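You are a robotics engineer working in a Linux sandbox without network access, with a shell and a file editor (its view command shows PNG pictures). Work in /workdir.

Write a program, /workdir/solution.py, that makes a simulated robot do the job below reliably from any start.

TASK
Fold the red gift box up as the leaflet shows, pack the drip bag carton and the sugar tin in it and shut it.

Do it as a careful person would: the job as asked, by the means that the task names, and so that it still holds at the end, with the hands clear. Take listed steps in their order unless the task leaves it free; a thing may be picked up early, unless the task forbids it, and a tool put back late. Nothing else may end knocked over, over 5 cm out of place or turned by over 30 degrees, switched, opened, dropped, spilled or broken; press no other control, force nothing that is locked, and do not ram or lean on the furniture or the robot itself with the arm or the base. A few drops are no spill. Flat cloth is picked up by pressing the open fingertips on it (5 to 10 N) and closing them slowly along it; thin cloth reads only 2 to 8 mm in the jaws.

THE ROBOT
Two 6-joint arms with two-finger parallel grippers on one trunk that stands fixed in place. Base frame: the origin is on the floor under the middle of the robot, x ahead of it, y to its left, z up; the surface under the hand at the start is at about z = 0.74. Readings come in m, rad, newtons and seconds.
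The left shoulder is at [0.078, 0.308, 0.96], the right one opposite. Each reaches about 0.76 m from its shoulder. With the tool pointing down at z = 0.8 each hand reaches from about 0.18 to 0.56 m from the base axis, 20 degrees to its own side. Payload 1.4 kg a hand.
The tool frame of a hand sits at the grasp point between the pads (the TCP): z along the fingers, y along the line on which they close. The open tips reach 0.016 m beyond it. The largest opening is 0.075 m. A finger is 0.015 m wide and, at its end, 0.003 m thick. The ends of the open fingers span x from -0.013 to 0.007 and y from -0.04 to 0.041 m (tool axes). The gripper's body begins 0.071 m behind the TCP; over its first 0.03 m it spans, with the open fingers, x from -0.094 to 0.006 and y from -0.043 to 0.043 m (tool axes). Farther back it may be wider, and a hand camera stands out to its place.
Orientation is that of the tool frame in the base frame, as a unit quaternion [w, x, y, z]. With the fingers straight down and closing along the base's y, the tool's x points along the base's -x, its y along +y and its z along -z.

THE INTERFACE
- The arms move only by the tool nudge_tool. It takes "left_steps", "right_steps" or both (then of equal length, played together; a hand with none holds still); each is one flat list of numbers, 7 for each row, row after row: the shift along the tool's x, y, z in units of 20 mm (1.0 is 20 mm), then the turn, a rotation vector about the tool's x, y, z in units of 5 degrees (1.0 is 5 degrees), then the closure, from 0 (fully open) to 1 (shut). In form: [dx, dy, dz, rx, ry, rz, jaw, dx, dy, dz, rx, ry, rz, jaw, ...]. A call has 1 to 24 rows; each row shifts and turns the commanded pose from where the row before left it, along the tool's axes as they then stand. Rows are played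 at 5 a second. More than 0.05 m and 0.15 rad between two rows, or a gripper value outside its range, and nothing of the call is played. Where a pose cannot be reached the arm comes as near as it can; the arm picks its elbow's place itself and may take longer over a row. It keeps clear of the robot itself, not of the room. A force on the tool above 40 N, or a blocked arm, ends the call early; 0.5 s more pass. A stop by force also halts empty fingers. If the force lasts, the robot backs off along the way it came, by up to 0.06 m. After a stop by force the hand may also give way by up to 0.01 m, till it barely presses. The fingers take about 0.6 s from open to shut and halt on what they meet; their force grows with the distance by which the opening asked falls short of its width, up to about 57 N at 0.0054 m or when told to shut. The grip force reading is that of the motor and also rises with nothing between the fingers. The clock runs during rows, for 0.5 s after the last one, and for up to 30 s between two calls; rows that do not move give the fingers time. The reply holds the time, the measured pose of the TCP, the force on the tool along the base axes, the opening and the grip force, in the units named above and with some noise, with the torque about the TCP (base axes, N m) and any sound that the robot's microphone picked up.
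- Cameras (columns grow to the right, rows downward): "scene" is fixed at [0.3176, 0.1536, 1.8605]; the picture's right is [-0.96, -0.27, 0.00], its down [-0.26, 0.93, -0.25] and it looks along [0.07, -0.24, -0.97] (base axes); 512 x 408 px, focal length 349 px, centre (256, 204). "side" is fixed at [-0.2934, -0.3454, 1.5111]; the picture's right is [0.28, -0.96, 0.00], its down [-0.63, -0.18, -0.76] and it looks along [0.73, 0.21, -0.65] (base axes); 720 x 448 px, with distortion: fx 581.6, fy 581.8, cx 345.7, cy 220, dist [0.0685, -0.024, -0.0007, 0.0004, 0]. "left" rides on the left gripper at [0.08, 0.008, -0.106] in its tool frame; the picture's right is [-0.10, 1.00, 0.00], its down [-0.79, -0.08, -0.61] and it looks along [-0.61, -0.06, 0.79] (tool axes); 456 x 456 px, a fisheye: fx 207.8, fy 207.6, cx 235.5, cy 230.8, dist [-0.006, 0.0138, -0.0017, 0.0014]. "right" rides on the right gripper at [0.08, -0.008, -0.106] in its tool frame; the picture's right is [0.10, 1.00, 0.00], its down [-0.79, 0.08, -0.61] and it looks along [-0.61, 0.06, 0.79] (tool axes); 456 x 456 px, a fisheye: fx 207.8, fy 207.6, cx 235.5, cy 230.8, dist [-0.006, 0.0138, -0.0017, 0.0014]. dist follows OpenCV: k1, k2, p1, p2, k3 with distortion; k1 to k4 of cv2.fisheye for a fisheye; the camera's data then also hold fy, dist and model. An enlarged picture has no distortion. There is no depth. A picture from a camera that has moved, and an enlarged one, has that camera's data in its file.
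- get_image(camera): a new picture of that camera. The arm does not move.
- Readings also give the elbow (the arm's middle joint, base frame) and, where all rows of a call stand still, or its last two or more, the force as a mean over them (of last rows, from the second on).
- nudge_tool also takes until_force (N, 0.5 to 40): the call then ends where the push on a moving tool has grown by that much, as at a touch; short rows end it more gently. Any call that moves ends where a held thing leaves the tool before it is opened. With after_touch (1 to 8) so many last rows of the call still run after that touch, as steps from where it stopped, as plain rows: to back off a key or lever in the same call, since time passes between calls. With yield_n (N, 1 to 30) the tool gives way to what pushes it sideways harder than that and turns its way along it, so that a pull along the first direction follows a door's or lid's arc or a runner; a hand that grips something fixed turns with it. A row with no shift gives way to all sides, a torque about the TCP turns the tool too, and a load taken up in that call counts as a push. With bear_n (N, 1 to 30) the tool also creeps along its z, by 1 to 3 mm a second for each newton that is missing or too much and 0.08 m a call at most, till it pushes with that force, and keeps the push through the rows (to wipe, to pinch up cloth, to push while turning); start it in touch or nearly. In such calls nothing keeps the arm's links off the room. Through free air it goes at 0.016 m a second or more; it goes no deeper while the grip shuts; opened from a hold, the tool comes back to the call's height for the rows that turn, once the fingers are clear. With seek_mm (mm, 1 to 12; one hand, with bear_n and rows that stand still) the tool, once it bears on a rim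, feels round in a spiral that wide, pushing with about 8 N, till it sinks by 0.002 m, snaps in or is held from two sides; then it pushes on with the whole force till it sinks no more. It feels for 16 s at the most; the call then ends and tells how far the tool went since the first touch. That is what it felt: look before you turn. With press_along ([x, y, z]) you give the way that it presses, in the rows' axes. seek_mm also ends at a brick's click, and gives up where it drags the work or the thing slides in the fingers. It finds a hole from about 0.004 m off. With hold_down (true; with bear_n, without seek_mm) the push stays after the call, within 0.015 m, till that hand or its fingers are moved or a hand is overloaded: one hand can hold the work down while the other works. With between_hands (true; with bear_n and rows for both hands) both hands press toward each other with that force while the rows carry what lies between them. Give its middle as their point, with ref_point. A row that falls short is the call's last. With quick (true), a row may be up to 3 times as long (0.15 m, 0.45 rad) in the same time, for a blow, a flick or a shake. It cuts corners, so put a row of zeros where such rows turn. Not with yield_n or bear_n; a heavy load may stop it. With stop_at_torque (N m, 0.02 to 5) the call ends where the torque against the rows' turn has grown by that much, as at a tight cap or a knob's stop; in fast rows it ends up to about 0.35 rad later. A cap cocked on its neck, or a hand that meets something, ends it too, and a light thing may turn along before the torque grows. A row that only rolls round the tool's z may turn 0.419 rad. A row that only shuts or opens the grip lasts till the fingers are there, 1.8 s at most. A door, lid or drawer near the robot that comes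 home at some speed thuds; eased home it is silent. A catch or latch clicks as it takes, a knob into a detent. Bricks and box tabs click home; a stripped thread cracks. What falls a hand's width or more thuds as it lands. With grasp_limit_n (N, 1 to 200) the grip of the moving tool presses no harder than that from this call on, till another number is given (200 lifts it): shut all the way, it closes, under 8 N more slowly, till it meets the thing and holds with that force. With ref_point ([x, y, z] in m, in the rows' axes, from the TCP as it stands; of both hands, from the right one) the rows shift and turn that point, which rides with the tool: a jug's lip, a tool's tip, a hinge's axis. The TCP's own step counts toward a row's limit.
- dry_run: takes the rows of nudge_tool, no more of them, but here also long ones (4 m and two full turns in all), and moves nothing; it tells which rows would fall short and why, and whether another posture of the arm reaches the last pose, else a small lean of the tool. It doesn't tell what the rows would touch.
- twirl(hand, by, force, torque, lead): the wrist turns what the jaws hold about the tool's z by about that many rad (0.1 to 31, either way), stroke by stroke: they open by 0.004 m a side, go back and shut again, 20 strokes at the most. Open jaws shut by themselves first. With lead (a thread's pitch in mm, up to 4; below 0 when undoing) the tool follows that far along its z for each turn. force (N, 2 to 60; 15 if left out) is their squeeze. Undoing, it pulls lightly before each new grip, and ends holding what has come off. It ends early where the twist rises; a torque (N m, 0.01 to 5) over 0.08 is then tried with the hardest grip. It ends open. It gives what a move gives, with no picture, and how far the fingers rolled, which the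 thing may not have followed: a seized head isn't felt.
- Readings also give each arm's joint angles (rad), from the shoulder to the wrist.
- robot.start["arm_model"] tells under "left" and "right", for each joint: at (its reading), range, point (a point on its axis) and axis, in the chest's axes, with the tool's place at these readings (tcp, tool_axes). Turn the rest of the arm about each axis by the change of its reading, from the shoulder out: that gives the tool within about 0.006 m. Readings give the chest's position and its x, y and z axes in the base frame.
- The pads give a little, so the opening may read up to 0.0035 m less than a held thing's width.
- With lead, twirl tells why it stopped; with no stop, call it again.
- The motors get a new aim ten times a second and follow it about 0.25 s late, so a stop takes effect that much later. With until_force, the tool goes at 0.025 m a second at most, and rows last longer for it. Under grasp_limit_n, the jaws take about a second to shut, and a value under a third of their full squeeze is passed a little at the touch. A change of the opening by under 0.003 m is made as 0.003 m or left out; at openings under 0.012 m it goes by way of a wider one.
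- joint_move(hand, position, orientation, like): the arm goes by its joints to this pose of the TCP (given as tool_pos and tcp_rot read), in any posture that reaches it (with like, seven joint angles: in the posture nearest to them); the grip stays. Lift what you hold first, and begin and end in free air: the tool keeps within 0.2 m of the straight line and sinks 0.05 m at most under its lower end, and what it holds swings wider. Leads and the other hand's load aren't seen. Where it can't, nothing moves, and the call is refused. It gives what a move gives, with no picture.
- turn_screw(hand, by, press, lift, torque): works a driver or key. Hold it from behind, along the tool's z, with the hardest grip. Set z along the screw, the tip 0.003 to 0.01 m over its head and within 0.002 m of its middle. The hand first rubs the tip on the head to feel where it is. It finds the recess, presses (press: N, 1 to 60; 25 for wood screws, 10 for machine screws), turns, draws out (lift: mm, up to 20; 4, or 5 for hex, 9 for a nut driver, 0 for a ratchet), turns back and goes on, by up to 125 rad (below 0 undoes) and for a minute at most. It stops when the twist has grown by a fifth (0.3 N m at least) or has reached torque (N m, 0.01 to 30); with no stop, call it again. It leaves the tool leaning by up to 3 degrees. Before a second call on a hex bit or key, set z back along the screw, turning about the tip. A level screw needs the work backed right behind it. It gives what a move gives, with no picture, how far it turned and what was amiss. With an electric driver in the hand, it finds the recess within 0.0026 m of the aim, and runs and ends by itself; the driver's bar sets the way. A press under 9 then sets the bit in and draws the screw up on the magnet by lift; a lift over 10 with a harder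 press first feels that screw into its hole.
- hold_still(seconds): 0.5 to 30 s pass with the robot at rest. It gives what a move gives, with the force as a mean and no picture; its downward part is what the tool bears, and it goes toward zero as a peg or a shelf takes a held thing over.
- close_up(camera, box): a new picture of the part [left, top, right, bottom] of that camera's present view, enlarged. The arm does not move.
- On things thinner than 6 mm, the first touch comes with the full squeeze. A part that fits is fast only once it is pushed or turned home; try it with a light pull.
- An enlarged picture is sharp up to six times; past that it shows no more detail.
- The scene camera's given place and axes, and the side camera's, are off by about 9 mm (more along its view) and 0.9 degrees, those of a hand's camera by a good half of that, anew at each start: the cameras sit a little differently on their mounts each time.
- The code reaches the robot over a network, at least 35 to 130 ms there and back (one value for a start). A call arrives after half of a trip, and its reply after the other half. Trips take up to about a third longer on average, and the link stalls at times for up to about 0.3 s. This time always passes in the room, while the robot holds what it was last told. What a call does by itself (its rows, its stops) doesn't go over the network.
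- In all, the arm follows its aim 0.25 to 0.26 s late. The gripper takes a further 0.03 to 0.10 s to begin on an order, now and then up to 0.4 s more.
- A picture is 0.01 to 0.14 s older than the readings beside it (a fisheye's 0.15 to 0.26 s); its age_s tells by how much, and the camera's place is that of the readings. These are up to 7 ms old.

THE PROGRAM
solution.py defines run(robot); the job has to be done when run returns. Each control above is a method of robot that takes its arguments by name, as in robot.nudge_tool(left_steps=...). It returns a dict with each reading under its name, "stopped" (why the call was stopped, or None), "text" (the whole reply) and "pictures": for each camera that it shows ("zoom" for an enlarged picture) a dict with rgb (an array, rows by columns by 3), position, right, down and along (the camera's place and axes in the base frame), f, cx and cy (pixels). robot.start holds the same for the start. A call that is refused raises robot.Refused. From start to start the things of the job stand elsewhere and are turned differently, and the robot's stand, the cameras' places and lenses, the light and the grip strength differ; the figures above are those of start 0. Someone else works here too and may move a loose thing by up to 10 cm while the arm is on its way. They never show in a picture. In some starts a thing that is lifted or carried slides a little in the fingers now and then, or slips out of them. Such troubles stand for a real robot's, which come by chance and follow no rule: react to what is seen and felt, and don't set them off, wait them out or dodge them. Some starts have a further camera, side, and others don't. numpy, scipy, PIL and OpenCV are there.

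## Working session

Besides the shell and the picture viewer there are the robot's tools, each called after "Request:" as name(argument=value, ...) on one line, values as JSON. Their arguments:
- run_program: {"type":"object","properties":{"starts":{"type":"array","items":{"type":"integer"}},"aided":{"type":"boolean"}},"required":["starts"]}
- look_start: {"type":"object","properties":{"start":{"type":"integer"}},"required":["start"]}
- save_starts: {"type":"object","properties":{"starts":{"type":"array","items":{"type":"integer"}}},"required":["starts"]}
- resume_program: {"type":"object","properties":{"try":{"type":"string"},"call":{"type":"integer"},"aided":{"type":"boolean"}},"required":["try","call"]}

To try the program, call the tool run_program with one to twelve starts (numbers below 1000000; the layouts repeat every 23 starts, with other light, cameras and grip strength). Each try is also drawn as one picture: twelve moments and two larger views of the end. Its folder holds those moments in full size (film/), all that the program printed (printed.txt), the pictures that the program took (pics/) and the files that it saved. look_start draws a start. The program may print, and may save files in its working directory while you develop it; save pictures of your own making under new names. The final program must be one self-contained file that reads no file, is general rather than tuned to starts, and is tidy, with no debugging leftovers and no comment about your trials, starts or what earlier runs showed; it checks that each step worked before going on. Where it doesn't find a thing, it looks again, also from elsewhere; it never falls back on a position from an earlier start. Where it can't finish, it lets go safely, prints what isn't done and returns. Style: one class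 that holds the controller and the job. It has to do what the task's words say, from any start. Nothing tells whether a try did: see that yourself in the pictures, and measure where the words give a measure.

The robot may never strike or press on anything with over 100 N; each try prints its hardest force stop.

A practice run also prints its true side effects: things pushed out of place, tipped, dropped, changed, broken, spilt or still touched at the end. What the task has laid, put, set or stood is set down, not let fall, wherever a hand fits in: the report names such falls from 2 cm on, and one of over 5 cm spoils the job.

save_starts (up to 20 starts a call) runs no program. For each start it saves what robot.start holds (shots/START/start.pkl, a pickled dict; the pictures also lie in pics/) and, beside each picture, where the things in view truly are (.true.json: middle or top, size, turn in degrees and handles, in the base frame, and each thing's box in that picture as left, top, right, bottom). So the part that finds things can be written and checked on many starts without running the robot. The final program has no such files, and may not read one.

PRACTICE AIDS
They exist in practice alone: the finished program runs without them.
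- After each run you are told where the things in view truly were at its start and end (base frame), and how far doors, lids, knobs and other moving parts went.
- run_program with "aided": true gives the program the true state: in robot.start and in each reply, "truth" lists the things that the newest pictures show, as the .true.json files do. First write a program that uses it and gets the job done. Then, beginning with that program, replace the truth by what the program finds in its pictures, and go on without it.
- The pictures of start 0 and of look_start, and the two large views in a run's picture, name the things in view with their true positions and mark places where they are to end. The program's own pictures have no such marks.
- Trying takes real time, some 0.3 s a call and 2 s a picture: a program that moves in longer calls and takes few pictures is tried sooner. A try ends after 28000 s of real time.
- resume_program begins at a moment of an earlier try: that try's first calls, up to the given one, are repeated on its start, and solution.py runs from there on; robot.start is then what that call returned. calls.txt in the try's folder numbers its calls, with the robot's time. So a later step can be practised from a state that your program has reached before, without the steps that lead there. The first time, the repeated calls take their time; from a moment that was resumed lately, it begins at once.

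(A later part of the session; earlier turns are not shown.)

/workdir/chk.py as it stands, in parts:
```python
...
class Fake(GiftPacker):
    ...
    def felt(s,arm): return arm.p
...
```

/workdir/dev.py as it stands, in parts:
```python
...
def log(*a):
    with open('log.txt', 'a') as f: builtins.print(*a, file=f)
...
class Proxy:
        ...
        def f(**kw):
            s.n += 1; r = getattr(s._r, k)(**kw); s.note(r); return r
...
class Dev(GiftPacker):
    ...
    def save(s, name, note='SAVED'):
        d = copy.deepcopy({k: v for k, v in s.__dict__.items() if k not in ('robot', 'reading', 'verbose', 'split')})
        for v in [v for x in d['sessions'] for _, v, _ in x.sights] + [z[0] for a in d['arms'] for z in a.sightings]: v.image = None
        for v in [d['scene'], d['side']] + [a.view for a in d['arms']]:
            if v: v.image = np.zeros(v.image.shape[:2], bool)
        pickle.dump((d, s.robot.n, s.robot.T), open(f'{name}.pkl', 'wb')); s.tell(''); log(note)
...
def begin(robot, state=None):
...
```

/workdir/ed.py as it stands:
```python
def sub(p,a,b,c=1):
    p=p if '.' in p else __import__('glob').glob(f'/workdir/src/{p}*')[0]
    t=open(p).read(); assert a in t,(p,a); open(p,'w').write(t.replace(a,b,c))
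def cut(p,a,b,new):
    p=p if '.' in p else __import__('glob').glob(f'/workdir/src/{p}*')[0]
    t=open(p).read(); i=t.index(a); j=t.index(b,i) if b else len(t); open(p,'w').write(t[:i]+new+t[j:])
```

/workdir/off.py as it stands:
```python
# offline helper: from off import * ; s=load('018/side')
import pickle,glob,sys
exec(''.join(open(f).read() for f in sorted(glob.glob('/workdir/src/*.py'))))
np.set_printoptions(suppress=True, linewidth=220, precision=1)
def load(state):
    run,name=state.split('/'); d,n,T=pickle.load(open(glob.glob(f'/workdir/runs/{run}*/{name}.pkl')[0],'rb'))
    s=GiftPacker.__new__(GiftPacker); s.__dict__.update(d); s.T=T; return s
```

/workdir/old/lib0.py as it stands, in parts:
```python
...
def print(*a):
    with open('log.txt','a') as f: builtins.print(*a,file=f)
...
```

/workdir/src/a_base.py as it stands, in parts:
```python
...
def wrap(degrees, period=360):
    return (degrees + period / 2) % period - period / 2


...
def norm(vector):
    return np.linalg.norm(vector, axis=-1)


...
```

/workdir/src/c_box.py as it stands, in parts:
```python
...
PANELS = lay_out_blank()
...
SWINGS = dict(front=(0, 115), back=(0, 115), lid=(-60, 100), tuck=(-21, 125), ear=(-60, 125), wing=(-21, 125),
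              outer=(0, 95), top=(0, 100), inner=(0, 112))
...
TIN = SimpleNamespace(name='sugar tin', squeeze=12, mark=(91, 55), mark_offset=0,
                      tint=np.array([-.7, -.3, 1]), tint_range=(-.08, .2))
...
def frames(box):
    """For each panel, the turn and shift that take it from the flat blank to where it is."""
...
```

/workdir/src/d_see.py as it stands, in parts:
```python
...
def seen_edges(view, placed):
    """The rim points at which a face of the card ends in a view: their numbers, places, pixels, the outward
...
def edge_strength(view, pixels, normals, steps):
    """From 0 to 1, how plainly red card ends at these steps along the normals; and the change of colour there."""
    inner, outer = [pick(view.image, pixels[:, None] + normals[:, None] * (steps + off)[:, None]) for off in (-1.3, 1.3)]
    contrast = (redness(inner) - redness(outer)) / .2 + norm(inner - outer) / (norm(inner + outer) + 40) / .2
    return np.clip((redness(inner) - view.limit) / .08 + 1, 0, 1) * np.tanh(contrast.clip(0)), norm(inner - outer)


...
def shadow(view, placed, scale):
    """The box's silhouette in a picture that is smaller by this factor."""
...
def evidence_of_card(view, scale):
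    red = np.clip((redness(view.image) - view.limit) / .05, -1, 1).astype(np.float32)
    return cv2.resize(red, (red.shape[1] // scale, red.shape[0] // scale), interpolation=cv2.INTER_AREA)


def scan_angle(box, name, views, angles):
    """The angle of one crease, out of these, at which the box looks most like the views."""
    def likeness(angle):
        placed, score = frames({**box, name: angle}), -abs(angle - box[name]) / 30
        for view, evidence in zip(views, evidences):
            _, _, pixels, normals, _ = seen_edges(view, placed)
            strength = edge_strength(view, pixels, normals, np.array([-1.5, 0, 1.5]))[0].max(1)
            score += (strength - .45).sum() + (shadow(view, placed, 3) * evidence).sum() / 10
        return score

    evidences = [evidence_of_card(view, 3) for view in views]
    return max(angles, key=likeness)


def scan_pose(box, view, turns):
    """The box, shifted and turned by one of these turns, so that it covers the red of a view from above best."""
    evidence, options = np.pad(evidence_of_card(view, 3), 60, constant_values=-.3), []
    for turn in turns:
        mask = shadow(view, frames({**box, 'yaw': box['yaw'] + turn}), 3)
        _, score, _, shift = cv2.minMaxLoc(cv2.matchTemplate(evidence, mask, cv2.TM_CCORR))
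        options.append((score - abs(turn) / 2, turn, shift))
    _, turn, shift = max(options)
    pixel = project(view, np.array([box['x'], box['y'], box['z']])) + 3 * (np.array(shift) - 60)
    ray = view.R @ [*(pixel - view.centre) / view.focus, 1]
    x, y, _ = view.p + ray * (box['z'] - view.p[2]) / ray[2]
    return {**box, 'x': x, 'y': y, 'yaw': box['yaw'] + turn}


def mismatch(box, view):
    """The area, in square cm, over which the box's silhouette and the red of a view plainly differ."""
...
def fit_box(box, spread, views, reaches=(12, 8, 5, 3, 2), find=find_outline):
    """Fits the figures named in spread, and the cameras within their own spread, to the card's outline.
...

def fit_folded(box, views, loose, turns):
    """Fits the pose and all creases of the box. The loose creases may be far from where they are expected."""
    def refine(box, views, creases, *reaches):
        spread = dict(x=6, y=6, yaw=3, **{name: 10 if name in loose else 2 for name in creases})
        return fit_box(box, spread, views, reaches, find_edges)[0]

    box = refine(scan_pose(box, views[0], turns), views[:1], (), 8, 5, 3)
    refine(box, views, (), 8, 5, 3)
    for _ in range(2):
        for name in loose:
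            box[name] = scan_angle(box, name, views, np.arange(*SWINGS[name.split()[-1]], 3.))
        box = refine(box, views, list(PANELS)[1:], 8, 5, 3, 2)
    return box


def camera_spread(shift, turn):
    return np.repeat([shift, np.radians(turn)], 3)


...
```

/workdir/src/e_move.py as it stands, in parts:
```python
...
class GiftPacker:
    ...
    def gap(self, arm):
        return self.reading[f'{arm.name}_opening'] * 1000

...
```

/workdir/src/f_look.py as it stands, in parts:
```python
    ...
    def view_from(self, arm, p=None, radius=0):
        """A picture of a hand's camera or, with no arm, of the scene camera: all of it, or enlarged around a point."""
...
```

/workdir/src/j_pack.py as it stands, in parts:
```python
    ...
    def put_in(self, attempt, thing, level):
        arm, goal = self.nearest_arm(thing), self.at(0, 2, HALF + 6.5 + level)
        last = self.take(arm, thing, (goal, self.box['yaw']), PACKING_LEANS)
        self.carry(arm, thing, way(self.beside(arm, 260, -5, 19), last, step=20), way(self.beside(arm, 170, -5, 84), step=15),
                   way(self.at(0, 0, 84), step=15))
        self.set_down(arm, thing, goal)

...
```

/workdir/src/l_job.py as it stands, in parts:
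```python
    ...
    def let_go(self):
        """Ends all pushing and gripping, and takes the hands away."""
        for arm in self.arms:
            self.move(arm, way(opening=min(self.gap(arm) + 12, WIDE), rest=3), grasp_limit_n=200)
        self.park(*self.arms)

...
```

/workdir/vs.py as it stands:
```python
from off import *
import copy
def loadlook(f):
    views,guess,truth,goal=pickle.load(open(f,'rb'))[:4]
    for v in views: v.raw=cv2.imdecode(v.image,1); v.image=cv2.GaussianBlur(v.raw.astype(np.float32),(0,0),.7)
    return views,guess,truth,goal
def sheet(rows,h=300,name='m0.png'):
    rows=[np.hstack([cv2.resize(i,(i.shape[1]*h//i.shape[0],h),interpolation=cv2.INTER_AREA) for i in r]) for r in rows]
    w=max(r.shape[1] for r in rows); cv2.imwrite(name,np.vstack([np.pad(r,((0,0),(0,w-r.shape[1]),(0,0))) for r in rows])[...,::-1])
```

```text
truly, parts that move: red gift box front wall turns from 90 (shut) to 0 (open) degrees: 0 at the start, 0 to 147.4 on the way, 89.4 at the end; red gift box left front ear turns from 90 (shut) to 0 (open) degrees: -0 at the start, -29.6 to 155.4 on the way, 89.5 at the end; red gift box right front ear turns from 90 (shut) to 0 (open) degrees: -0 at the start, -29.6 to 154.8 on the way, 89.5 at the end; red gift box left outer wall turns from 90 (shut) to 0 (open) degrees: -0 at the start, -0.4 to 89.8 on the way, 89.5 at the end; red gift box right outer wall turns from 90 (shut) to 0 (open) degrees: -0 at the start, -0.2 to 90.4 on the way, 89.5 at the end; red gift box left wall top turns from 90 (shut) to 0 (open) degrees: 0 at the start, 0 to 98.3 on the way, 93.7 at the end; red gift box right wall top turns from 90 (shut) to 0 (open) degrees: 0 at the start, 0 to 98.3 on the way, 92.7 at the end; red gift box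 back wall turns from 90 (shut) to 0 (open) degrees: -0 at the start, -0.1 to 160.2 on the way, 89.3 at the end
packing the sugar tin: the sugar tin is not in the fingers
packing the sugar tin: the sugar tin is no longer there
packing the sugar tin: the sugar tin is no longer there
packing the sugar tin: the sugar tin is out of reach
Not finished (packing the sugar tin failed 4 times): the things are not packed, the lid is not shut

start 60: the program ran to its end; ended at 1565 s after 626 calls; force stops 0; side effects: none; picture: runs/071_start60/film.png
truly, at the start (base frame, m): red gift box middle [0.492, -0.134, 0.739], turned -117.0 degrees; drip bag carton middle [0.565, 0.169, 0.747], turned 153.0 degrees; red gift box inside top [0.495, -0.136, 0.741], turned -117.0 degrees; sugar tin middle [0.391, -0.475, 0.747], turned -38.0 degrees; red gift box right inner wall middle [0.406, -0.302, 0.739], turned to 0.0 degrees (shut 90.0, open 0.0); red gift box right wall top middle [0.42, -0.273, 0.739], turned to 0.0 degrees (shut 90.0, open 0.0); red gift box right outer wall middle [0.435, -0.244, 0.739], turned to -0.0 degrees (shut 90.0, open 0.0)
truly, at the end (base frame, m): red gift box middle [0.465, -0.003, 0.739], turned -84.0 degrees; drip bag carton middle [0.463, -0.002, 0.75], turned 96.0 degrees; red gift box inside top [0.469, -0.003, 0.741], turned -84.0 degrees; sugar tin middle [0.461, -0.005, 0.768], turned 96.0 degrees; red gift box right wall top middle [0.474, -0.093, 0.798], turned to 93.4 degrees (shut 90.0, open 0.0); red gift box right front ear middle [0.444, -0.096, 0.768], turned to 89.5 degrees (shut 90.0, open 0.0); red gift box left wall top middle [0.455, 0.086, 0.798], turned to 93.6 degrees (shut 90.0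, open 0.0); red gift box right outer wall middle [0.475, -0.096, 0.769], turned to 89.5 degrees (shut 90.0, open 0.0); red gift box right inner wall middle [0.474, -0.089, 0.769], turned to 85.9 degrees (shut 90.0, open 0.0); red gift box left front ear middle [0.424, 0.083, 0.768], turned to 89.5 degrees (shut 90.0, open 0.0); red gift box left outer wall middle [0.454, 0.09, 0.769], turned to 89.5 degrees (shut 90.0, open 0.0); red gift box right lid wing middle [0.474, -0.083, 0.775], turned to 96.0 degrees (shut 90.0, open 0.0); red gift box left inner wall middle [0.455, 0.082, 0.769], turned to 85.7 degrees (shut 90.0, open 0.0); red gift box left lid wing middle [0.457, 0.077, 0.774], turned to 92.4 degrees (shut 90.0, open 0.0); red gift box right back ear middle [0.504, -0.09, 0.767], turned to 89.5 degrees (shut 90.0, open 0.0); red gift box left back ear middle [0.484, 0.089, 0.767], turned to 89.5 degrees (shut 90.0, open 0.0)
truly, parts that move: red gift box right inner wall turns from 90 (shut) to 0 (open) degrees: 0 at the start, 0 to 111 on the way, 85.9 at the end; red gift box right wall top turns from 90 (shut) to 0 (open) degrees: 0 at the start, 0 to 98.2 on the way, 93.4 at the end; red gift box right outer wall turns from 90 (shut) to 0 (open) degrees: -0 at the start, -0.2 to 90 on the way, 89.5 at the end; red gift box right front ear turns from 90 (shut) to 0 (open) degrees: -0 at the start, -28.7 to 155.6 on the way, 89.5 at the end; red gift box right back ear turns from 90 (shut) to 0 (open) degrees: 0 at the start, -75.4 to 150.9 on the way, 89.5 at the end; red gift box right lid wing turns from 90 (shut) to 0 (open) degrees: 0 at the start, 0 to 166.1 on the way, 96 at the end; red gift box left front ear turns from 90 (shut) to 0 (open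) degrees: -0 at the start, -28.7 to 153 on the way, 89.5 at the end; red gift box left wall top turns from 90 (shut) to 0 (open) degrees: 0 at the start, 0 to 98.3 on the way, 93.6 at the end
The box is folded, packed and shut.

start 67: the program ran to its end; ended at 1614 s after 653 calls; force stops 0; side effects: none; picture: runs/071_start67/film.png
truly, at the start (base frame, m): red gift box middle [0.458, -0.028, 0.745], turned -107.0 degrees; drip bag carton middle [0.478, 0.31, 0.752], turned 95.0 degrees; red gift box inside top [0.462, -0.029, 0.746], turned -107.0 degrees; sugar tin middle [0.367, -0.343, 0.752], turned -140.0 degrees; red gift box right front ear middle [0.346, -0.112, 0.745], turned to -0.0 degrees (shut 90.0, open 0.0); red gift box right outer wall middle [0.422, -0.145, 0.745], turned to -0.0 degrees (shut 90.0, open 0.0); red gift box right wall top middle [0.412, -0.176, 0.745], turned to 0.0 degrees (shut 90.0, open 0.0); red gift box right inner wall middle [0.403, -0.207, 0.745], turned to 0.0 degrees (shut 90.0, open 0.0); red gift box front wall middle [0.379, -0.003, 0.745], turned to 0.0 degrees (shut 90.0, open 0.0); red gift box right back ear middle [0.503, -0.16, 0.745], turned to 0.0 degrees (shut 90.0, open 0.0); red gift box back wall middle [0.538, -0.052, 0.745], turned to -0.0 degrees (shut 90.0, open 0.0); red gift box left front ear middle [0.413, 0.105, 0.745], turned to -0.0 degrees (shut 90.0, open 0.0); red gift box left outer wall middle [0.495, 0.09, 0.745], turned to -0.0 degrees (shut 90.0, open 0.0); red gift box right lid wing middle [0.586, -0.176, 0.745], turned to 0.0 degrees (shut 90.0, open 0.0); red gift box left wall top middle [0.504, 0.121, 0.745], turned to 0.0 degrees (shut 90.0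, open 0.0); red gift box lid middle [0.616, -0.076, 0.745], turned to -0.0 degrees (shut 90.0, open 0.0)
truly, at the end (base frame, m): red gift box middle [0.422, -0.005, 0.745], turned -90.0 degrees; drip bag carton middle [0.423, -0.004, 0.755], turned 91.0 degrees; red gift box inside top [0.426, -0.005, 0.746], turned -90.0 degrees; sugar tin middle [0.425, -0.006, 0.773], turned -90.0 degrees; red gift box right wall top middle [0.423, -0.095, 0.804], turned to 93.1 degrees (shut 90.0, open 0.0); red gift box left wall top middle [0.422, 0.085, 0.804], turned to 93.5 degrees (shut 90.0, open 0.0); red gift box right front ear middle [0.392, -0.095, 0.773], turned to 89.5 degrees (shut 90.0, open 0.0); red gift box right outer wall middle [0.423, -0.099, 0.775], turned to 89.5 degrees (shut 90.0, open 0.0); red gift box left front ear middle [0.392, 0.085, 0.773], turned to 89.5 degrees (shut 90.0, open 0.0); red gift box left outer wall middle [0.422, 0.088, 0.775], turned to 89.5 degrees (shut 90.0, open 0.0); red gift box right inner wall middle [0.423, -0.092, 0.774], turned to 86.2 degrees (shut 90.0, open 0.0); red gift box right lid wing middle [0.424, -0.085, 0.78], turned to 96.2 degrees (shut 90.0, open 0.0); red gift box left inner wall middle [0.422, 0.081, 0.774], turned to 85.7 degrees (shut 90.0, open 0.0); red gift box right back ear middle [0.452, -0.095, 0.772], turned to 89.5 degrees (shut 90.0, open 0.0); red gift box left lid wing middle [0.423, 0.075, 0.78], turned to 93.6 degrees (shut 90.0, open 0.0); red gift box left back ear middle [0.452, 0.085, 0.772], turned to 89.5 degrees (shut 90.0, open 0.0)
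truly, parts that move: red gift box right front ear turns from 90 (shut) to 0 (open) degrees: -0 at the start, -30.9 to 152.1 on the way, 89.5 at the end; red gift box right outer wall turns from 90 (shut) to 0 (open) degrees: -0 at the start, -0.1 to 90.4 on the way, 89.5 at the end; red gift box right wall top turns from 90 (shut) to 0 (open) degrees: 0 at the start, -0.2 to 98.2 on the way, 93.1 at the end; red gift box right inner wall turns from 90 (shut) to 0 (open) degrees: 0 at the start, 0 to 109.2 on the way, 86.2 at the end; red gift box front wall turns from 90 (shut) to 0 (open) degrees: 0 at the start, 0 to 147.6 on the way, 89.2 at the end; red gift box right back ear turns from 90 (shut) to 0 (open) degrees: 0 at the start, -75.3 to 155.7 on the way, 89.5 at the end; red gift box back wall turns from 90 (shut) to 0 (open) degrees: -0 at the start, -0.2 to 160.1 on the way, 91.1 at the end; red gift box left front ear turns from 90 (shut) to 0 (open) degrees: -0 at the start, -30.9 to 154.7 on the way, 89.5 at the end
The box is folded, packed and shut.
```

```bash
cd /workdir; ./S 071 49 set_walls | head -3 | cut -c1-700; ./S 071 53 | cut -c1-330; ./S 071 56 put_in | cut -c1-400
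```

```text
>> set_walls| SHORT 311 right hand out of reach, approached as far as the arm can: row 15 (row 15: the arm would meet the robot's body; short by 0.01 m and 0.0 rad| SHORT 314 right hand out of reach, approached as far as the arm can: row 1 (row 1: the arm would meet the robot's body; short by 0.01 m and 0.0 rad)| SHORT 317 right hand out of reach, approached as far as the arm can: row 1 (row 1: the arm would meet the robot's body; short by 0.007 m and 0.0 rad)| SHORT 320 right hand out of reach, approached as far as the arm can: row 1 (row 1: the arm would meet the robot's body; short by 0.006 m and 0.0 rad)| SHORT 323 right hand out of reach, approached as far as the arm can: row 1 (row 1: 
>> set_walls 1| SHORT 345 right hand out of reach, approached as far as the arm can: row 17 (row 17: the arm would meet the robot's body; short by 0.011 m and 0.0 ra| SHORT 348 right hand out of reach, approached as far as the arm can: row 1 (row 1: the arm would meet the robot's body; short by 0.008 m and 0.0 rad)| SHORT 351 right hand out of reach, approached as far as the arm can: row 1 (row 1: the arm would meet the robot's body; short by 0.007 m and 0.0 rad)| SHORT 354 right hand out of reach, approached as far as the arm can: row 1 (row 1: the arm would meet the robot's body; short by 0.005 m and 0.0 rad)| SHORT 357 right hand out of reach, approached as far as the arm can: row 1 (row 
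>> set_walls 2| SHORT 371 right hand out of reach, approached as far as the arm can: row 17 (row 17: the arm would meet the robot's body; short by 0.008 m and 0.0 ra| SHORT 374 right hand out of reach, approached as far as the arm can: row 1 (row 1: the arm would meet the robot's body; short by 0.01 m and 0.0 rad)| SHORT 377 right hand out of reach, approached as far as the arm can: row 1 (row 1: the arm would meet the robot's body; short by 0.007 m and 0.0 rad)| SHORT 380 right hand out of reach, approached as far as the arm can: row 1 (row 1: the arm would meet the robot's body; short by 0.004 m and 0.0 rad)| SHORT 383 right hand out of reach, approached as far as the arm can: row 1 (row 1
gauge [-6.6 -0.1 0.6 -0.3]|[49] cal [11] real 54 dbox [0 0 0 0 0]|[57]
>> put_aside|[78]
>> drag_blank| STOPPED 81 row 24 (right hand): the force on the tool passed its limit at 40 N (the readings are from after the stop)|[89] dbox [ 1 -1 1 0 0]
>> drag_blank 1|gauge [-5.8 -0.2 1.1 -0.6]|[144] cal [11, 13] real 196 dbox [0 0 0 0 0]|[144]
>> slant_lid|~ lid=27 tuck=8|[166] lid=9 tuck=0
>> raise_front|[171] pinch 3.2 dbox [-1 13 11 -1 8] back=5 front=17|~ dbox [-10 9 0 0 0] back=0 front=122 lid=10|[179] dbox [0 0 0 0 0] front=69
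>> push_front_over|~ dbox [ 0 0 -1 0 0] front=148 LFE=-30 RFE=-30|[194] front=88 LFE=-14 RFE=-14
>> draw_back_up|[199] pinch 2.6 front=78 lid=13 tuck=14|~ back=86 lid=18 tuck=-4|[209] back=43 front=77 lid=12 tuck=0
>> push_back_over|~ back=160 LBE=-75 lid=-64 RBE=-75|[226] back=91 LBE=-42 lid=-34 RBE=-42
>> turn_box|[229] pinch 2.2 dbox [ 0 -2 0 0 0] back=88 front=90|[237] dbox [ 0 0 -1 0 0] back=85 front=88
>> fold_ears|~ back=81 LBE=171|~ front=79 LBE=101 LFE=150|[258] LFE=87
>> fold_ears|~ back=78 RBE=153|~ RBE=89 RFE=157|[279] RFE=92
>> set_walls|[307] back=92 front=88
>> set_walls 1|[324] back=86
>> slant_side|~ RI=5|[344]
>> slant_side 1|~ RI=23 RO=13 RT=18|[360] RI=10 RO=0 RT=6
>> fold_side|~ RFE=89 RI=35 RO=88 RT=98| HEARD 373 heard: click, click|[389] back=88 RI=86 RO=90 RT=94
>> slant_side|~ LI=46 LT=16|[407] LI=23 LT=5
>> fold_side|~ LBE=89 LFE=89 LI=129 LO=88 LT=14|[438] LFE=87 LI=79 LO=51 LT=34
>> fold_side 1|~ dbox [ 0 1 -1 0 0] back=91 front=91 LBE=122 LFE=119 LI=140 LO=76 LT=-26| STOPPED 447 row 7 (right hand): the force on the tool passed its limit at 40 N (the readings are from after the stop)|[458] dbox [ 0 0 -1 0 0] LBE=101 LFE=88 LI=84 LO=52 LT=4
>> fold_side 2|~ dbox [ 4 1 -1 0 0] LBE=114 LFE=104 LI=132 LO=71 LT=-16| STOPPED 474 row 3 (right hand): the force on the tool passed its limit at 40 N (the readings are from after the stop)|[485] dbox [ 0 0 -1 0 0] front=88 LBE=101 LFE=87 LI=84 LO=51 LT=-3 lid=-34
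>> fold_side 3| STOPPED 492 row 13 (right hand): the force on the tool passed its limit at 40 N (the readings are from after the stop)|[505] END t=1311 real 1201 LT=7|
>> put_in|[459]
>> put_in| spot FAILED sugar tin None| spot FAILED sugar tin None| spot FAILED sugar tin left| spot FAILED sugar tin right| spot FAILED sugar tin None| spot FAILED sugar tin left| spot suga right [ 2. -6. -11.]|[498]
>> put_in 1| spot FAILED sugar tin right| spot FAILED sugar tin None| spot FAILED sugar tin None| spot FAILED sugar tin left| spot FAILED sugar tin right| spot FAILED sugar tin None| spot FAILED sugar tin left| spot suga right [ 2. -6. -2.]|[529]
>> put_in 2| spot FAILED sugar tin right| spot FAILED sugar tin None| spot FAILED sugar tin None| spot suga left [799. 843. 82.]|[549]
>> put_in 3| spot FAILED sugar tin None| spot FAILED sugar tin None| spot FAILED sugar tin left| spot FAILED sugar tin None| spot FAILED sugar tin left| spot suga right [ 2. -6. -11.]|[584] END t=1246 real 1122|
```

```bash
cd /workdir && ./S 071 56 . slant_lid | cut -c1-300; sed -n '459,480p' runs/071_start56/calls.txt | cut -c1-170; ls runs/071_start56 runs/071_start56/film | tr '\n' ' ' | cut -c1-900; ls runs/071_start56/pics | tail -75 | head -22 | tr '\n' ' '; cat mont.py
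```

```text
gauge [-2.9 -1.8 1.6 0.7]|[49] cal [11] real 52 dbox [0 0 0 0 0]|[57]
>> put_aside|[79]
>> put_aside| spot suga None [ 2. 6. -5.]|[95]
>> drag_blank|gauge [-2.4 -1.6 2.1 0.8]|[150] cal [11, 13] real 196|[150]
>> slant_lid|~ dbox [0 0 0 1 0] lid=28 tuck=8|[172] dbox [0 0 0 0 0] lid=10 tuck=0
>> raise_front|[177] pinch 3.0 dbox [ 0 12 14 -1 10] back=5 front=16|~ dbox [-4 9 0 0 0] back=-0 front=122 lid=11|[185] dbox [0 0 0 0 0] front=69
>> push_front_over|~ front=147 LFE=-30 RFE=-30|[200] front=88 LFE=-14 RFE=-14
>> draw_back_up|[205] pinch 2.4 front=78 lid=14 tuck=13|~ dbox [-1 1 0 0 0] back=85 lid=19 tuck=-4|[215] dbox [0 0 0 0 0] back=44 lid=13 tuck=-0
>> push_back_over| IK MISS 218 (16, 'right', [458.0, -242.0, 835.0], [-0.21, 1.16, 0.97, 1.46, 0.57, -0.54])|~ dbox [ 0 -1 0 0 0] back=160 LBE=-76 lid=-65 RBE=-76| IK MISS 229 (22, 'right', [459.0, -252.0, 865.0], [-0.23, 1.06, 1.0, 1.46, 0.62, -0.49])|[234] dbox [0 0 0 0 0] back=92 LBE=-43 lid=-35 
>> turn_box|[237] pinch 2.4 dbox [-1 -1 0 1 0] back=88 front=90|[245] dbox [0 0 0 0 0] back=87 front=88
>> fold_ears|~ dbox [-1 1 0 0 0] back=81 LBE=152|~ front=80 LBE=89 LFE=155|[266] dbox [0 0 0 0 0] LFE=91
>> fold_ears|~ back=76 RBE=156|~ RBE=91 RFE=155|[287] RFE=90
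>> set_walls| IK MISS 291 (5, 'right', [496.0, -150.0, 830.0], [-0.02, 1.39, 0.58, 1.46, 0.5, -0.09])|[315] back=92 front=88
>> set_walls 1|[332] back=86
>> slant_side|~ RI=20 RT=16|[350] RI=7 RT=4
>> fold_side|~ RBE=90 RI=32 RO=88 RT=98| HEARD 363 heard: click, click|[379] back=88 RFE=90 RI=86 RO=90 RT=93
>> slant_side|~ LI=20 LT=17|[397] LI=8 LT=5
>> fold_side|~ LFE=89 LI=34 LO=88 LT=94| HEARD 410 heard: click, click|[431] back=89 front=89 LI=86 LO=90
>> put_in|[459]
>> put_in| spot FAILED sugar tin None| spot FAILED sugar tin None| spot FAILED sugar tin left| spot FAILED sugar tin right| spot FAILED sugar tin None| spot FAILED sugar tin left| spot suga right [ 2. -6. -11.]|[498]
>> put_in 1| spot FAILED sugar tin right| spot FAILED sugar tin None| spot FAILED sugar tin None| spot FAILED sugar tin left| spot FAILED sugar tin right| spot FAILED sugar tin None| spot FAILED sugar tin left| spot suga right [ 2. -6. -2.]|[529]
>> put_in 2| spot FAILED sugar tin right| spot FAILED sugar tin None| spot FAILED sugar tin None| spot suga left [799. 843. 82.]|[549]
>> put_in 3| spot FAILED sugar tin None| spot FAILED sugar tin None| spot FAILED sugar tin left| spot FAILED sugar tin None| spot FAILED sugar tin left| spot suga right [ 2. -6. -11.]|[584] END t=1246 real 1122|
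459 1114.2 s close_up
460 1117.8 s nudge_tool
461 1117.9 s close_up
462 1119.3 s nudge_tool
463 1121.4 s nudge_tool
464 1122.2 s nudge_tool
465 1123.4 s nudge_tool
466 1124.4 s nudge_tool
467 1131.4 s nudge_tool
468 1132.6 s nudge_tool
469 1134.0 s nudge_tool
470 1135.4 s nudge_tool
471 1138.1 s nudge_tool
472 1141.3 s nudge_tool
473 1142.4 s hold_still
474 1142.5 s close_up
475 1142.6 s close_up
476 1142.7 s close_up
477 1142.8 s close_up
478 1143.1 s close_up
479 1145.9 s nudge_tool
480 1148.5 s nudge_tool
runs/071_start56: c150.pkl c172.pkl c185.pkl c200.pkl c215.pkl c234.pkl c245.pkl c266.pkl c287.pkl c315.pkl c332.pkl c350.pkl c379.pkl c397.pkl c431.pkl c459.pkl c498.pkl c529.pkl c549.pkl c57.pkl c79.pkl c95.pkl calls.txt film film.png log.txt look01.pkl look02.pkl look03.pkl look04.pkl look05.pkl look06.pkl look07.pkl look08.pkl look09.pkl look10.pkl look11.pkl look12.pkl look13.pkl look14.pkl look15.pkl look16.pkl look17.pkl look18.pkl look19.pkl pics printed.txt solution.py  runs/071_start56/film: 00_0s.png 01_48s.png 02_103s.png 03_159s.png 04_234s.png 05_365s.png 06_565s.png 07_701s.png 08_871s.png 09_1065s.png 10_1187s.png 11_1246s.png 
576_zoom.png 577_zoom.json 577_zoom.png 578_zoom.json 578_zoom.png 579_left.json 579_left.png 580_zoom.json 580_zoom.png 581_right.json 581_right.png 582_zoom.json 582_zoom.png 584_zoom.json 584_zoom.png 585_zoom.json 585_zoom.png 586_zoom.json 586_zoom.png 592_zoom.json 592_zoom.png 593_zoom.json import sys,glob
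from PIL import Image
# mont.py run cols width [pattern] [from] [to]
run=sys.argv[1]; cols=int(sys.argv[2]); w=int(sys.argv[3]); pat=sys.argv[4] if len(sys.argv)>4 else 'pics/*zoom.png'
d=sorted(glob.glob('runs/*'))[-1] if run=='-' else glob.glob(f'runs/{run}*')[0]
fs=sorted(glob.glob(f'{d}/{pat}'))
if len(sys.argv)>5: fs=eval('fs['+sys.argv[5]+']') if ':' in sys.argv[5] else [fs[int(i)] for i in sys.argv[5].split(',')]
ims=[Image.open(f).convert('RGB') for f in fs]; ims=[i.resize((w,int(i.height*w/i.width)),Image.LANCZOS) for i in ims]
h=max(i.height for i in ims)
W=Image.new('RGB',(w*cols,h*((len(ims)+cols-1)//cols)))
from PIL import ImageDraw
for i,im in enumerate(ims):
    ImageDraw.Draw(im).text((3,3),fs[i].split('/')[-1],fill=(0,255,0)); W.paste(im,((i%cols)*w,(i//cols)*h))
W.save('m0.png'); print(d,len(fs))
```

```bash
cd /workdir && ls runs/071_start56/pics/*.png | sed 's/.*\///' | awk -F_ '$1>465 && $1<525' | tr '\n' ' '; python - <<'E'
from PIL import Image
import glob
d='/workdir/runs/071_start56/'
fs=[f for f in sorted(glob.glob(d+'pics/*.png')) if 468<int(f.split('/')[-1][:3])<520]
pick=[fs[1],fs[2],fs[-5],fs[-1]]
ims=[Image.open(f).convert('RGB').resize((300,300)) for f in pick]+[Image.open(d+'film/11_1246s.png').convert('RGB')]
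W=Image.new('RGB',(600+ims[-1].width,max(600,ims[-1].height)))
for i,im in enumerate(ims[:4]): W.paste(im,(i%2*300,i//2*300))
W.paste(ims[-1],(600,0)); W.save('/workdir/m0.png'); print(W.size,pick)
E
```

```text
477_zoom.png 478_zoom.png 479_zoom.png 483_scene.png 484_zoom.png 486_zoom.png 504_zoom.png 505_zoom.png 506_zoom.png 507_zoom.png 511_scene.png 512_zoom.png 514_zoom.png (1240, 600) ['/workdir/runs/071_start56/pics/478_zoom.png', '/workdir/runs/071_start56/pics/479_zoom.png', '/workdir/runs/071_start56/pics/506_zoom.png', '/workdir/runs/071_start56/pics/514_zoom.png']
```

View /workdir/m0.png

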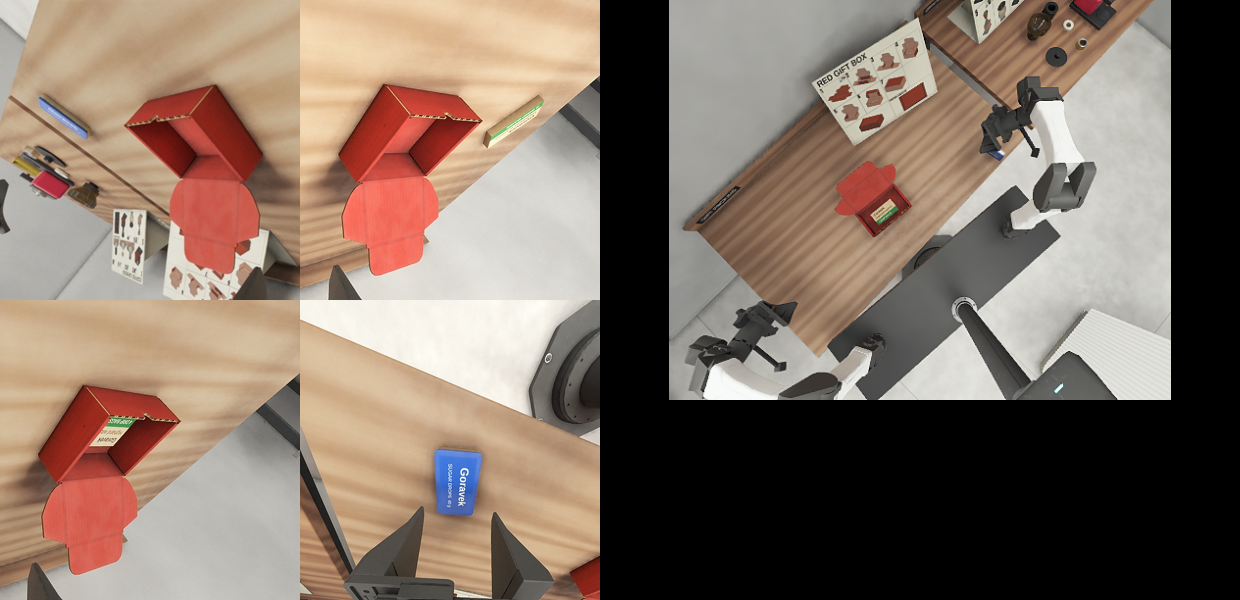

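```bash
cd /workdir && python - <<'E'
from PIL import Image
import glob,json
from off import *
s=load('071_start56/c459'); print(s.places, s.T['sugar tin'])
s=load('071_start56/c498'); print(s.places, s.T['sugar tin'])
d='/workdir/runs/071_start56/'
fs=[f for f in sorted(glob.glob(d+'pics/*.png')) if 514<int(f.split('/')[-1][:3])<560]
print([f.split('/')[-1][:-4] for f in fs])
for r in ('48','55'): print(open(f'/workdir/runs/071_start{r}/log.txt').read().split('>> put_in',1)[1].split('>> fold_wing')[0].replace('\n','|'))
E
python mont.py 071_start56 4 300 'pics/5[345]*.png' 0,2,11,12,13,14,15,16
```

```text
{'drip bag carton': (array([402.1,   0.4, 766.1]), 90), 'sugar tin': (array([ 350. , -456. ,  763.1]), 18)} {'name': 'sugar tin', 'centre': [0.351, -0.458, 0.75], 'size': [0.091, 0.055, 0.018], 'yaw': 19.0, 'tilt': 0, 'foot_top_z': [0.741, 0.759]}
{'drip bag carton': (array([402.1,   0.4, 766.1]), 90), 'sugar tin': (array([ 318. , -498. ,  763.1]), 6)} {'name': 'sugar tin', 'centre': [0.317, -0.491, 0.769], 'size': [0.091, 0.055, 0.018], 'yaw': 16.0, 'tilt': 88, 'foot_top_z': [0.741, 0.797]}
['527_zoom', '528_zoom', '529_zoom', '530_zoom', '531_zoom', '535_scene', '536_zoom', '537_left', '538_zoom', '539_right', '540_zoom', '544_scene', '545_zoom', '546_zoom', '547_zoom', '548_left', '549_zoom', '550_right', '551_zoom', '553_zoom', '559_zoom']
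 |   STOPPED 465 stopped in row 9 (left hand): the held thing left the tool; the commanded pose is now the measured one|[479]   |>> put_in 1|[507]   |>> put_in |[532]   |
 |   IK MISS 424 (10, 'left', [409.0, -2.0, 867.0], [0.83, 1.13, 0.53, 1.57, 1.69, -0.74])|[435]   |>> put_in |[454]   |>> put_in 1|[477]   |
runs/071_start56 8
```

View /workdir/m0.png

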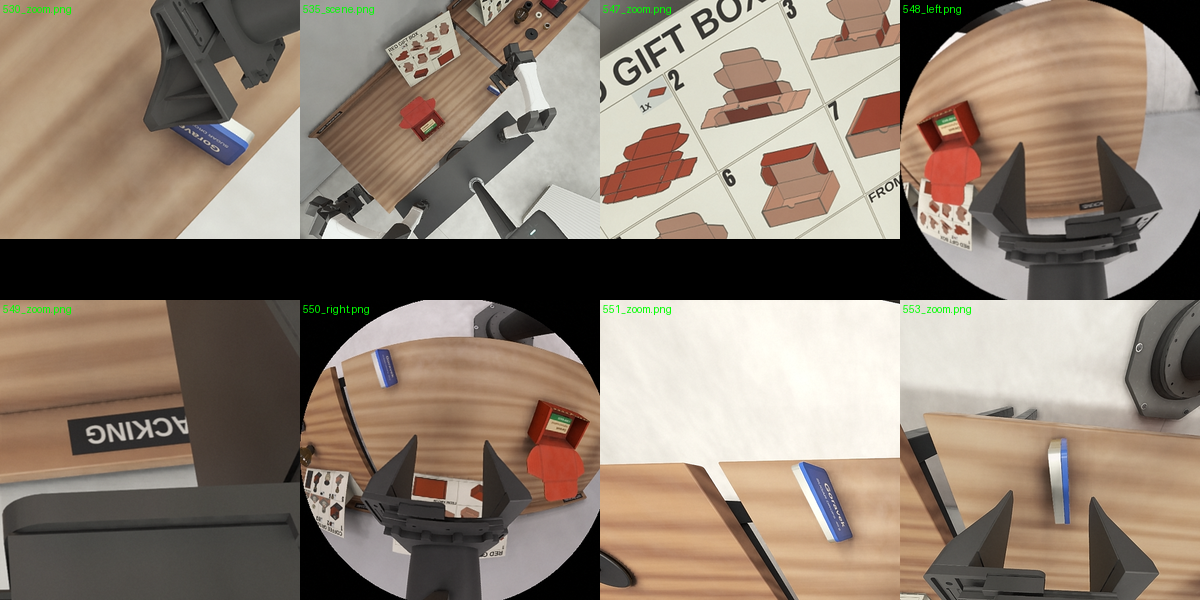

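```bash
cd /workdir && ./mk - <<'E'
def main(robot):
    s=begin(robot,'071_start56/c459'); old=s.play
    def play(t,**k):
        old(t,**k); T=s.robot.T['sugar tin']; a=s.right
        log(s.robot.n,t[0][0].name[0],len(t[0][1]),s.felt(a).round(),'gap %.1f F %.1f'%(s.gap(a),s.reading['right_grip_force']),T['centre'],T['yaw'],T['tilt'],s.reading.get('heard'))
    s.play=play
    try: s.put_in(0,TIN,18)
    except Setback as e:
        log(e, s.right.R.round(2).tolist()); s.view_from(s.right,s.right.p,70); s.view_from(s.left,s.right.p,90); s.let_go()
E
```

```text
(no output)
```

Request:
resume_program(try="071_start56", call=459, aided=true)

```text
start 56: the program ran to its end; ended at 1141 s after 15 calls; force stops 0; side effects: none; picture: runs/072_start56/film.png
truly, at the start (base frame, m): red gift box middle [0.391, 0.075, 0.743], turned -156.0 degrees; drip bag carton middle [0.296, 0.277, 0.75], turned -76.0 degrees; red gift box inside top [0.393, 0.071, 0.744], turned -156.0 degrees; sugar tin middle [0.332, -0.326, 0.75], turned 20.0 degrees; red gift box front wall middle [0.357, 0.15, 0.743], turned to 0.0 degrees (shut 90.0, open 0.0); red gift box left front ear middle [0.46, 0.196, 0.743], turned to -0.0 degrees (shut 90.0, open 0.0); red gift box right front ear middle [0.254, 0.102, 0.743], turned to -0.0 degrees (shut 90.0, open 0.0); red gift box left outer wall middle [0.503, 0.126, 0.743], turned to -0.0 degrees (shut 90.0, open 0.0); red gift box right outer wall middle [0.279, 0.024, 0.743], turned to -0.0 degrees (shut 90.0, open 0.0); red gift box left wall top middle [0.533, 0.139, 0.743], turned to 0.0 degrees (shut 90.0, open 0.0); red gift box right wall top middle [0.249, 0.01, 0.743], turned to 0.0 degrees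 (shut 90.0, open 0.0); red gift box back wall middle [0.426, -0.002, 0.743], turned to -0.0 degrees (shut 90.0, open 0.0); red gift box left inner wall middle [0.562, 0.153, 0.743], turned to 0.0 degrees (shut 90.0, open 0.0); red gift box right inner wall middle [0.22, -0.003, 0.743], turned to 0.0 degrees (shut 90.0, open 0.0); red gift box left back ear middle [0.529, 0.047, 0.743], turned to 0.0 degrees (shut 90.0, open 0.0); red gift box right back ear middle [0.322, -0.047, 0.743], turned to 0.0 degrees (shut 90.0, open 0.0)
truly, at the end (base frame, m): red gift box middle [0.41, 0.0, 0.743], turned -90.0 degrees; drip bag carton middle [0.405, 0.003, 0.753], turned -90.0 degrees; red gift box inside top [0.414, 0.0, 0.744], turned -90.0 degrees; sugar tin middle [0.326, -0.518, 0.75], turned 20.0 degrees; red gift box left lid wing middle [0.494, 0.104, 0.845], turned to 0.0 degrees (shut 90.0, open 0.0); red gift box right lid wing middle [0.496, -0.103, 0.845], turned to -0.6 degrees (shut 90.0, open 0.0); red gift box right wall top middle [0.41, -0.091, 0.802], turned to 92.7 degrees (shut 90.0, open 0.0); red gift box left wall top middle [0.409, 0.09, 0.802], turned to 93.7 degrees (shut 90.0, open 0.0); red gift box right front ear middle [0.38, -0.091, 0.771], turned to 89.5 degrees (shut 90.0, open 0.0); red gift box left front ear middle [0.379, 0.09, 0.771], turned to 89.5 degrees (shut 90.0, open 0.0); red gift box right outer wall middle [0.41, -0.094, 0.773], turned to 89.5 degrees (shut 90.0, open 0.0); red gift box left outer wall middle [0.409, 0.093, 0.773], turned to 89.5 degrees (shut 90.0, open 0.0); red gift box right inner wall middle [0.41, -0.087, 0.773], turned to 86.6 degrees (shut 90.0, open 0.0); red gift box left inner wall middle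 [0.409, 0.086, 0.772], turned to 85.6 degrees (shut 90.0, open 0.0); red gift box left back ear middle [0.44, 0.09, 0.771], turned to 89.5 degrees (shut 90.0, open 0.0); red gift box right back ear middle [0.441, -0.09, 0.771], turned to 89.5 degrees (shut 90.0, open 0.0)
truly, parts that move: red gift box front wall turns from 90 (shut) to 0 (open) degrees: 0 at the start, 0 to 147.4 on the way, 89.4 at the end; red gift box left front ear turns from 90 (shut) to 0 (open) degrees: -0 at the start, -29.6 to 155.4 on the way, 89.5 at the end; red gift box right front ear turns from 90 (shut) to 0 (open) degrees: -0 at the start, -29.6 to 154.8 on the way, 89.5 at the end; red gift box left outer wall turns from 90 (shut) to 0 (open) degrees: -0 at the start, -0.4 to 89.8 on the way, 89.5 at the end; red gift box right outer wall turns from 90 (shut) to 0 (open) degrees: -0 at the start, -0.2 to 90.4 on the way, 89.5 at the end; red gift box left wall top turns from 90 (shut) to 0 (open) degrees: 0 at the start, 0 to 98.3 on the way, 93.7 at the end; red gift box right wall top turns from 90 (shut) to 0 (open) degrees: 0 at the start, 0 to 98.3 on the way, 92.7 at the end; red gift box back wall turns from 90 (shut) to 0 (open) degrees: -0 at the start, -0.1 to 160.2 on the way, 89.3 at the end
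```

```bash
cd /workdir && ./L
```

```text
460 r 13 [350. -454. 813.] gap 72.6 F 0.1 [0.351, -0.458, 0.75] 19.0 0 None
462 r 3 [347. -458. 774.] gap 72.6 F 0.1 [0.327, -0.522, 0.75] 22.0 0 None
463 r 5 [349. -458. 760.] gap 74.7 F 0.1 [0.325, -0.532, 0.75] 21.0 0 None
464 r 1 [349. -458. 760.] gap 75.0 F 0.2 [0.325, -0.532, 0.75] 21.0 0 None
465 r 3 [349. -460. 760.] gap 74.7 F 0.1 [0.325, -0.532, 0.75] 21.0 0 None
466 r 2 [349. -461. 759.] gap 74.7 F 0.1 [0.325, -0.532, 0.75] 21.0 0 None
467 r 10 [347. -455. 742.] gap 0.0 F 45.5 [0.326, -0.518, 0.75] 20.0 0 None
468 r 3 [353. -455. 752.] gap 0.0 F 45.1 [0.326, -0.518, 0.75] 20.0 0 None
the sugar tin is not in the fingers [[-0.95, -0.31, 0.08], [-0.31, 0.95, 0.03], [-0.09, 0.0, -1.0]]
471 l 4 [353. -455. 752.] gap 0.0 F 45.7 [0.326, -0.518, 0.75] 20.0 0 None
472 r 4 [353. -453. 752.] gap 12.0 F 0.0 [0.326, -0.518, 0.75] 20.0 0 None
473 l 10 [353. -453. 752.] gap 12.0 F 0.1 [0.326, -0.518, 0.75] 20.0 0 None
474 r 13 [342. -399. 965.] gap 74.7 F 0.0 [0.326, -0.518, 0.75] 20.0 0 None
```

```bash
cd /workdir; python - <<'E'
from off import *
import re,os
for d in sorted(glob.glob('runs/068*')+glob.glob('runs/071*')):
    fs=sorted(glob.glob(d+'/c*.pkl'),key=lambda f:int(re.search(r'c(\d+).pkl',f)[1])); steps=re.findall(r'>> (\w+)',open(d+'/log.txt').read()); o=''
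    T=[pickle.load(open(f,'rb'))[2] for f in fs]
    for a,b,st in zip(T,T[1:],steps):
        for n in ('sugar tin','drip bag carton','red gift box'):
            if n in a and n in b:
                m=norm(np.subtract(a[n]['centre'],b[n]['centre']))*1000
                if m>(18 if 'box' in n else 3) and not (st in('drag_blank','turn_box') and 'box' in n) and not (st=='put_in' and m>200) and not (st=='put_aside' and 'box' not in n): o+=f' {st}:{n[:4]} {m:.0f}'
    print(d[5:],re.findall(r'\[(\d+)\] cal',open(d+'/log.txt').read()),o)
E
```

```text
068_start25 ['43', '156']  put_aside:red  105
068_start28 ['42', '159']  fold_wing:suga 9 fold_wing:drip 10 fold_wing:suga 13 fold_wing:drip 12
068_start31 ['43', '150']  put_aside:red  59 fold_side:red  24 fold_wing:suga 21 fold_wing:drip 22 fold_wing:red  21 fold_wing:suga 12 fold_wing:drip 12 turn_box:suga 7 turn_box:drip 6 fold_wing:suga 10 fold_wing:drip 10
068_start36 ['44', '184']  put_aside:red  83 fold_wing:suga 11 fold_wing:drip 11 fold_wing:suga 13 fold_wing:drip 13 fold_wing:suga 12 fold_wing:drip 12
068_start37 ['43'] 
068_start44 ['43', '172']  put_aside:red  77 fold_wing:suga 6 fold_wing:drip 5 fold_wing:suga 11 fold_wing:drip 11 fold_tuck:suga 3 fold_tuck:drip 4
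071_start46 ['49', '153']  fold_wing:suga 12 fold_wing:drip 13 turn_box:suga 33 turn_box:drip 34 fold_wing:suga 11 fold_wing:drip 11 fold_tuck:suga 3 fold_tuck:drip 3
071_start48 ['49', '160']  put_in:drip 72 fold_wing:suga 10 fold_wing:drip 11 turn_box:suga 27 turn_box:drip 28 fold_wing:suga 13 fold_wing:drip 13
071_start49 ['49', '161'] 
071_start50 ['49', '158']  fold_wing:suga 14 fold_wing:drip 14 turn_box:suga 34 turn_box:drip 35 fold_wing:suga 11 fold_wing:drip 13
071_start52 ['49', '144']  fold_wing:suga 10 fold_wing:drip 10 turn_box:suga 29 turn_box:drip 29 fold_wing:suga 9 fold_wing:drip 9 fold_tuck:suga 3 fold_tuck:drip 3
071_start53 ['49', '144']  fold_side:red  41 fold_side:red  93
071_start55 ['49', '142']  put_in:suga 65 fold_wing:suga 12 fold_wing:drip 12 turn_box:suga 28 turn_box:drip 29 fold_wing:suga 14 fold_wing:drip 15 fold_wing:suga 12 fold_wing:drip 12
071_start56 ['49', '150']  put_in:suga 51
071_start60 ['49', '151']  fold_wing:suga 12 fold_wing:drip 12 fold_wing:suga 14 fold_wing:drip 14 fold_wing:suga 11 fold_wing:drip 10
071_start67 ['50', '188']  fold_wing:suga 11 fold_wing:drip 12 fold_wing:suga 11 fold_wing:drip 9
```

```bash
cd /workdir && python - <<'E'
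from ed import *
cut('d_','def scan_angle','def scan_pose','''def likeness(box, views):
    """How well the edges and the silhouette of the box agree with the views."""
    placed, score = frames(box), 0
    for view in views:
        _, _, pixels, normals, _ = seen_edges(view, placed)
        strength = edge_strength(view, pixels, normals, np.array([-1.5, 0, 1.5]))[0].max(1)
        score += (strength - .45).sum() + (shadow(view, placed, 3) * view.evidence).sum() / 10
    return score


def scan_angle(box, name, views):
    """The angle of one crease at which the box looks most like the views."""
    return max([box[name], *np.arange(*SWINGS[name.split()[-1]], 3.)],
               key=lambda angle: likeness({**box, name: angle}, views) - min(abs(angle - box[name]) / 4, 6))


''')
sub('d_',"np.pad(evidence_of_card(view, 3), 60,","np.pad(view.evidence, 60,")
cut('d_','def fit_folded','def camera_spread','''def fit_folded(box, views, loose, firm, turn):
    """Fits the pose of the box, its firm creases, and its loose ones that may be far from where they are expected."""
    def refine(box, views, spread, *reaches):
        return fit_box(box, spread, views, reaches, find_edges)[0]

    views = [SimpleNamespace(**vars(view), evidence=evidence_of_card(view, 3)) for view in views]
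    pose = dict(x=6, y=6, yaw=3)
    box = refine(scan_pose(box, views[0], range(-turn, turn + 1, 2)), views[:1], pose, 8, 5, 3)
    refine(box, views[1:], {}, 8, 5, 3)
    for _ in range(2):
        for name in loose:
            box[name] = scan_angle(box, name, views)
        box = refine(box, views, {**pose, **dict.fromkeys(firm, 4), **dict.fromkeys(loose, 10)}, 10, 6, 4, 3, 2)
    return likeness(box, views), box


''')
E
cat > tv.py <<'E'
from vs import *
import time,sys
from multiprocessing import Pool
cv2.setNumThreads(1)
def short(n): return ''.join(w[0] for w in n.split()).upper() if ' ' in n else n
def H(b,n):
    R,t=frames(b)[n]; p=PANELS[n]; return (R@(p.crease+p.length*p.out)+t)[2]-b['z']
def one(d):
    prev=dict.fromkeys(PANELS,0); est=None; E=[]; t0=time.time(); out=d[-2:]+':'; lat=set()
    for f in sorted(glob.glob(d+'/look*.pkl')):
        views,guess,truth,goal=loadlook(f)
        for sd in ('left','right'):
            if truth[sd+' outer']>86 and truth[sd+' top']>80: lat.add(sd)
        shut='shutting' in goal
        hid=[k for k in PANELS if k=='floor' or k.split()[0] in lat and 'wing' not in k or shut and ('wing' in k or k=='tuck')]
        loose=[k for k in PANELS if guess[k]!=prev[k] and k not in hid]; firm=[k for k in PANELS if k not in hid+loose]
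        g={**guess,**{k:est[k] for k in PANELS if est and guess[k]==prev[k]}}
        sc,est=fit_folded(g,views,loose,firm,12); prev=truth; m=mismatch(est,views[0]); o='m%.0f '%m if m>3 else ''
        e={k:wrap(est[k]-truth[k]) for k in est if k not in hid}; E.append([e[k] for k in ('x','y','yaw','front','back','lid','tuck')])
        for k in ('tuck','left inner','right inner'):
            if k not in hid and abs(H(est,k)-H(truth,k))>3: o+=f'h{short(k)}={H(est,k):.0f}/{H(truth,k):.0f} '
        o+=' '.join(f'{short(k)}={est[k]:.0f}/{truth[k]:.0f}' for k in e if abs(e[k])>(3 if k in ('x','y') else 1.5 if k in ('yaw','front','back') else 3 if k=='lid' else 15 if k[-3:] in('top','ner') else 6))
        if o: out+=f' [{f[-6:-4]}] {o[:90]}'
    return out[:900]+'\n   med %s mad %s t %.1f'%(np.median(E,0),np.median(abs(E-np.median(E,0)),0),(time.time()-t0)/len(E))
ds=[d for pat in sys.argv[1:] for d in sorted(glob.glob(f'runs/{pat}*'))]
for o in Pool(2).imap(one,ds): print(o)
E
export OMP_NUM_THREADS=1 OPENBLAS_NUM_THREADS=1; python tv.py 071_start4 071_start50
```

```text
multiprocessing.pool.RemoteTraceback: 
"""
Traceback (most recent call last):
  File "/workdir/tv.py", line 19, in one
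    e={k:wrap(est[k]-truth[k]) for k in est if k not in hid}; E.append([e[k] for k in ('x','y','yaw','front','back','lid','tuck')])
                                                                        ~^^^
KeyError: 'tuck'
"""

The above exception was the direct cause of the following exception:

Traceback (most recent call last):
  File "/workdir/tv.py", line 26, in <module>
    for o in Pool(2).imap(one,ds): print(o)
             ~~~~~~~~~~~~^^^^^^^^
KeyError: 'tuck'
```

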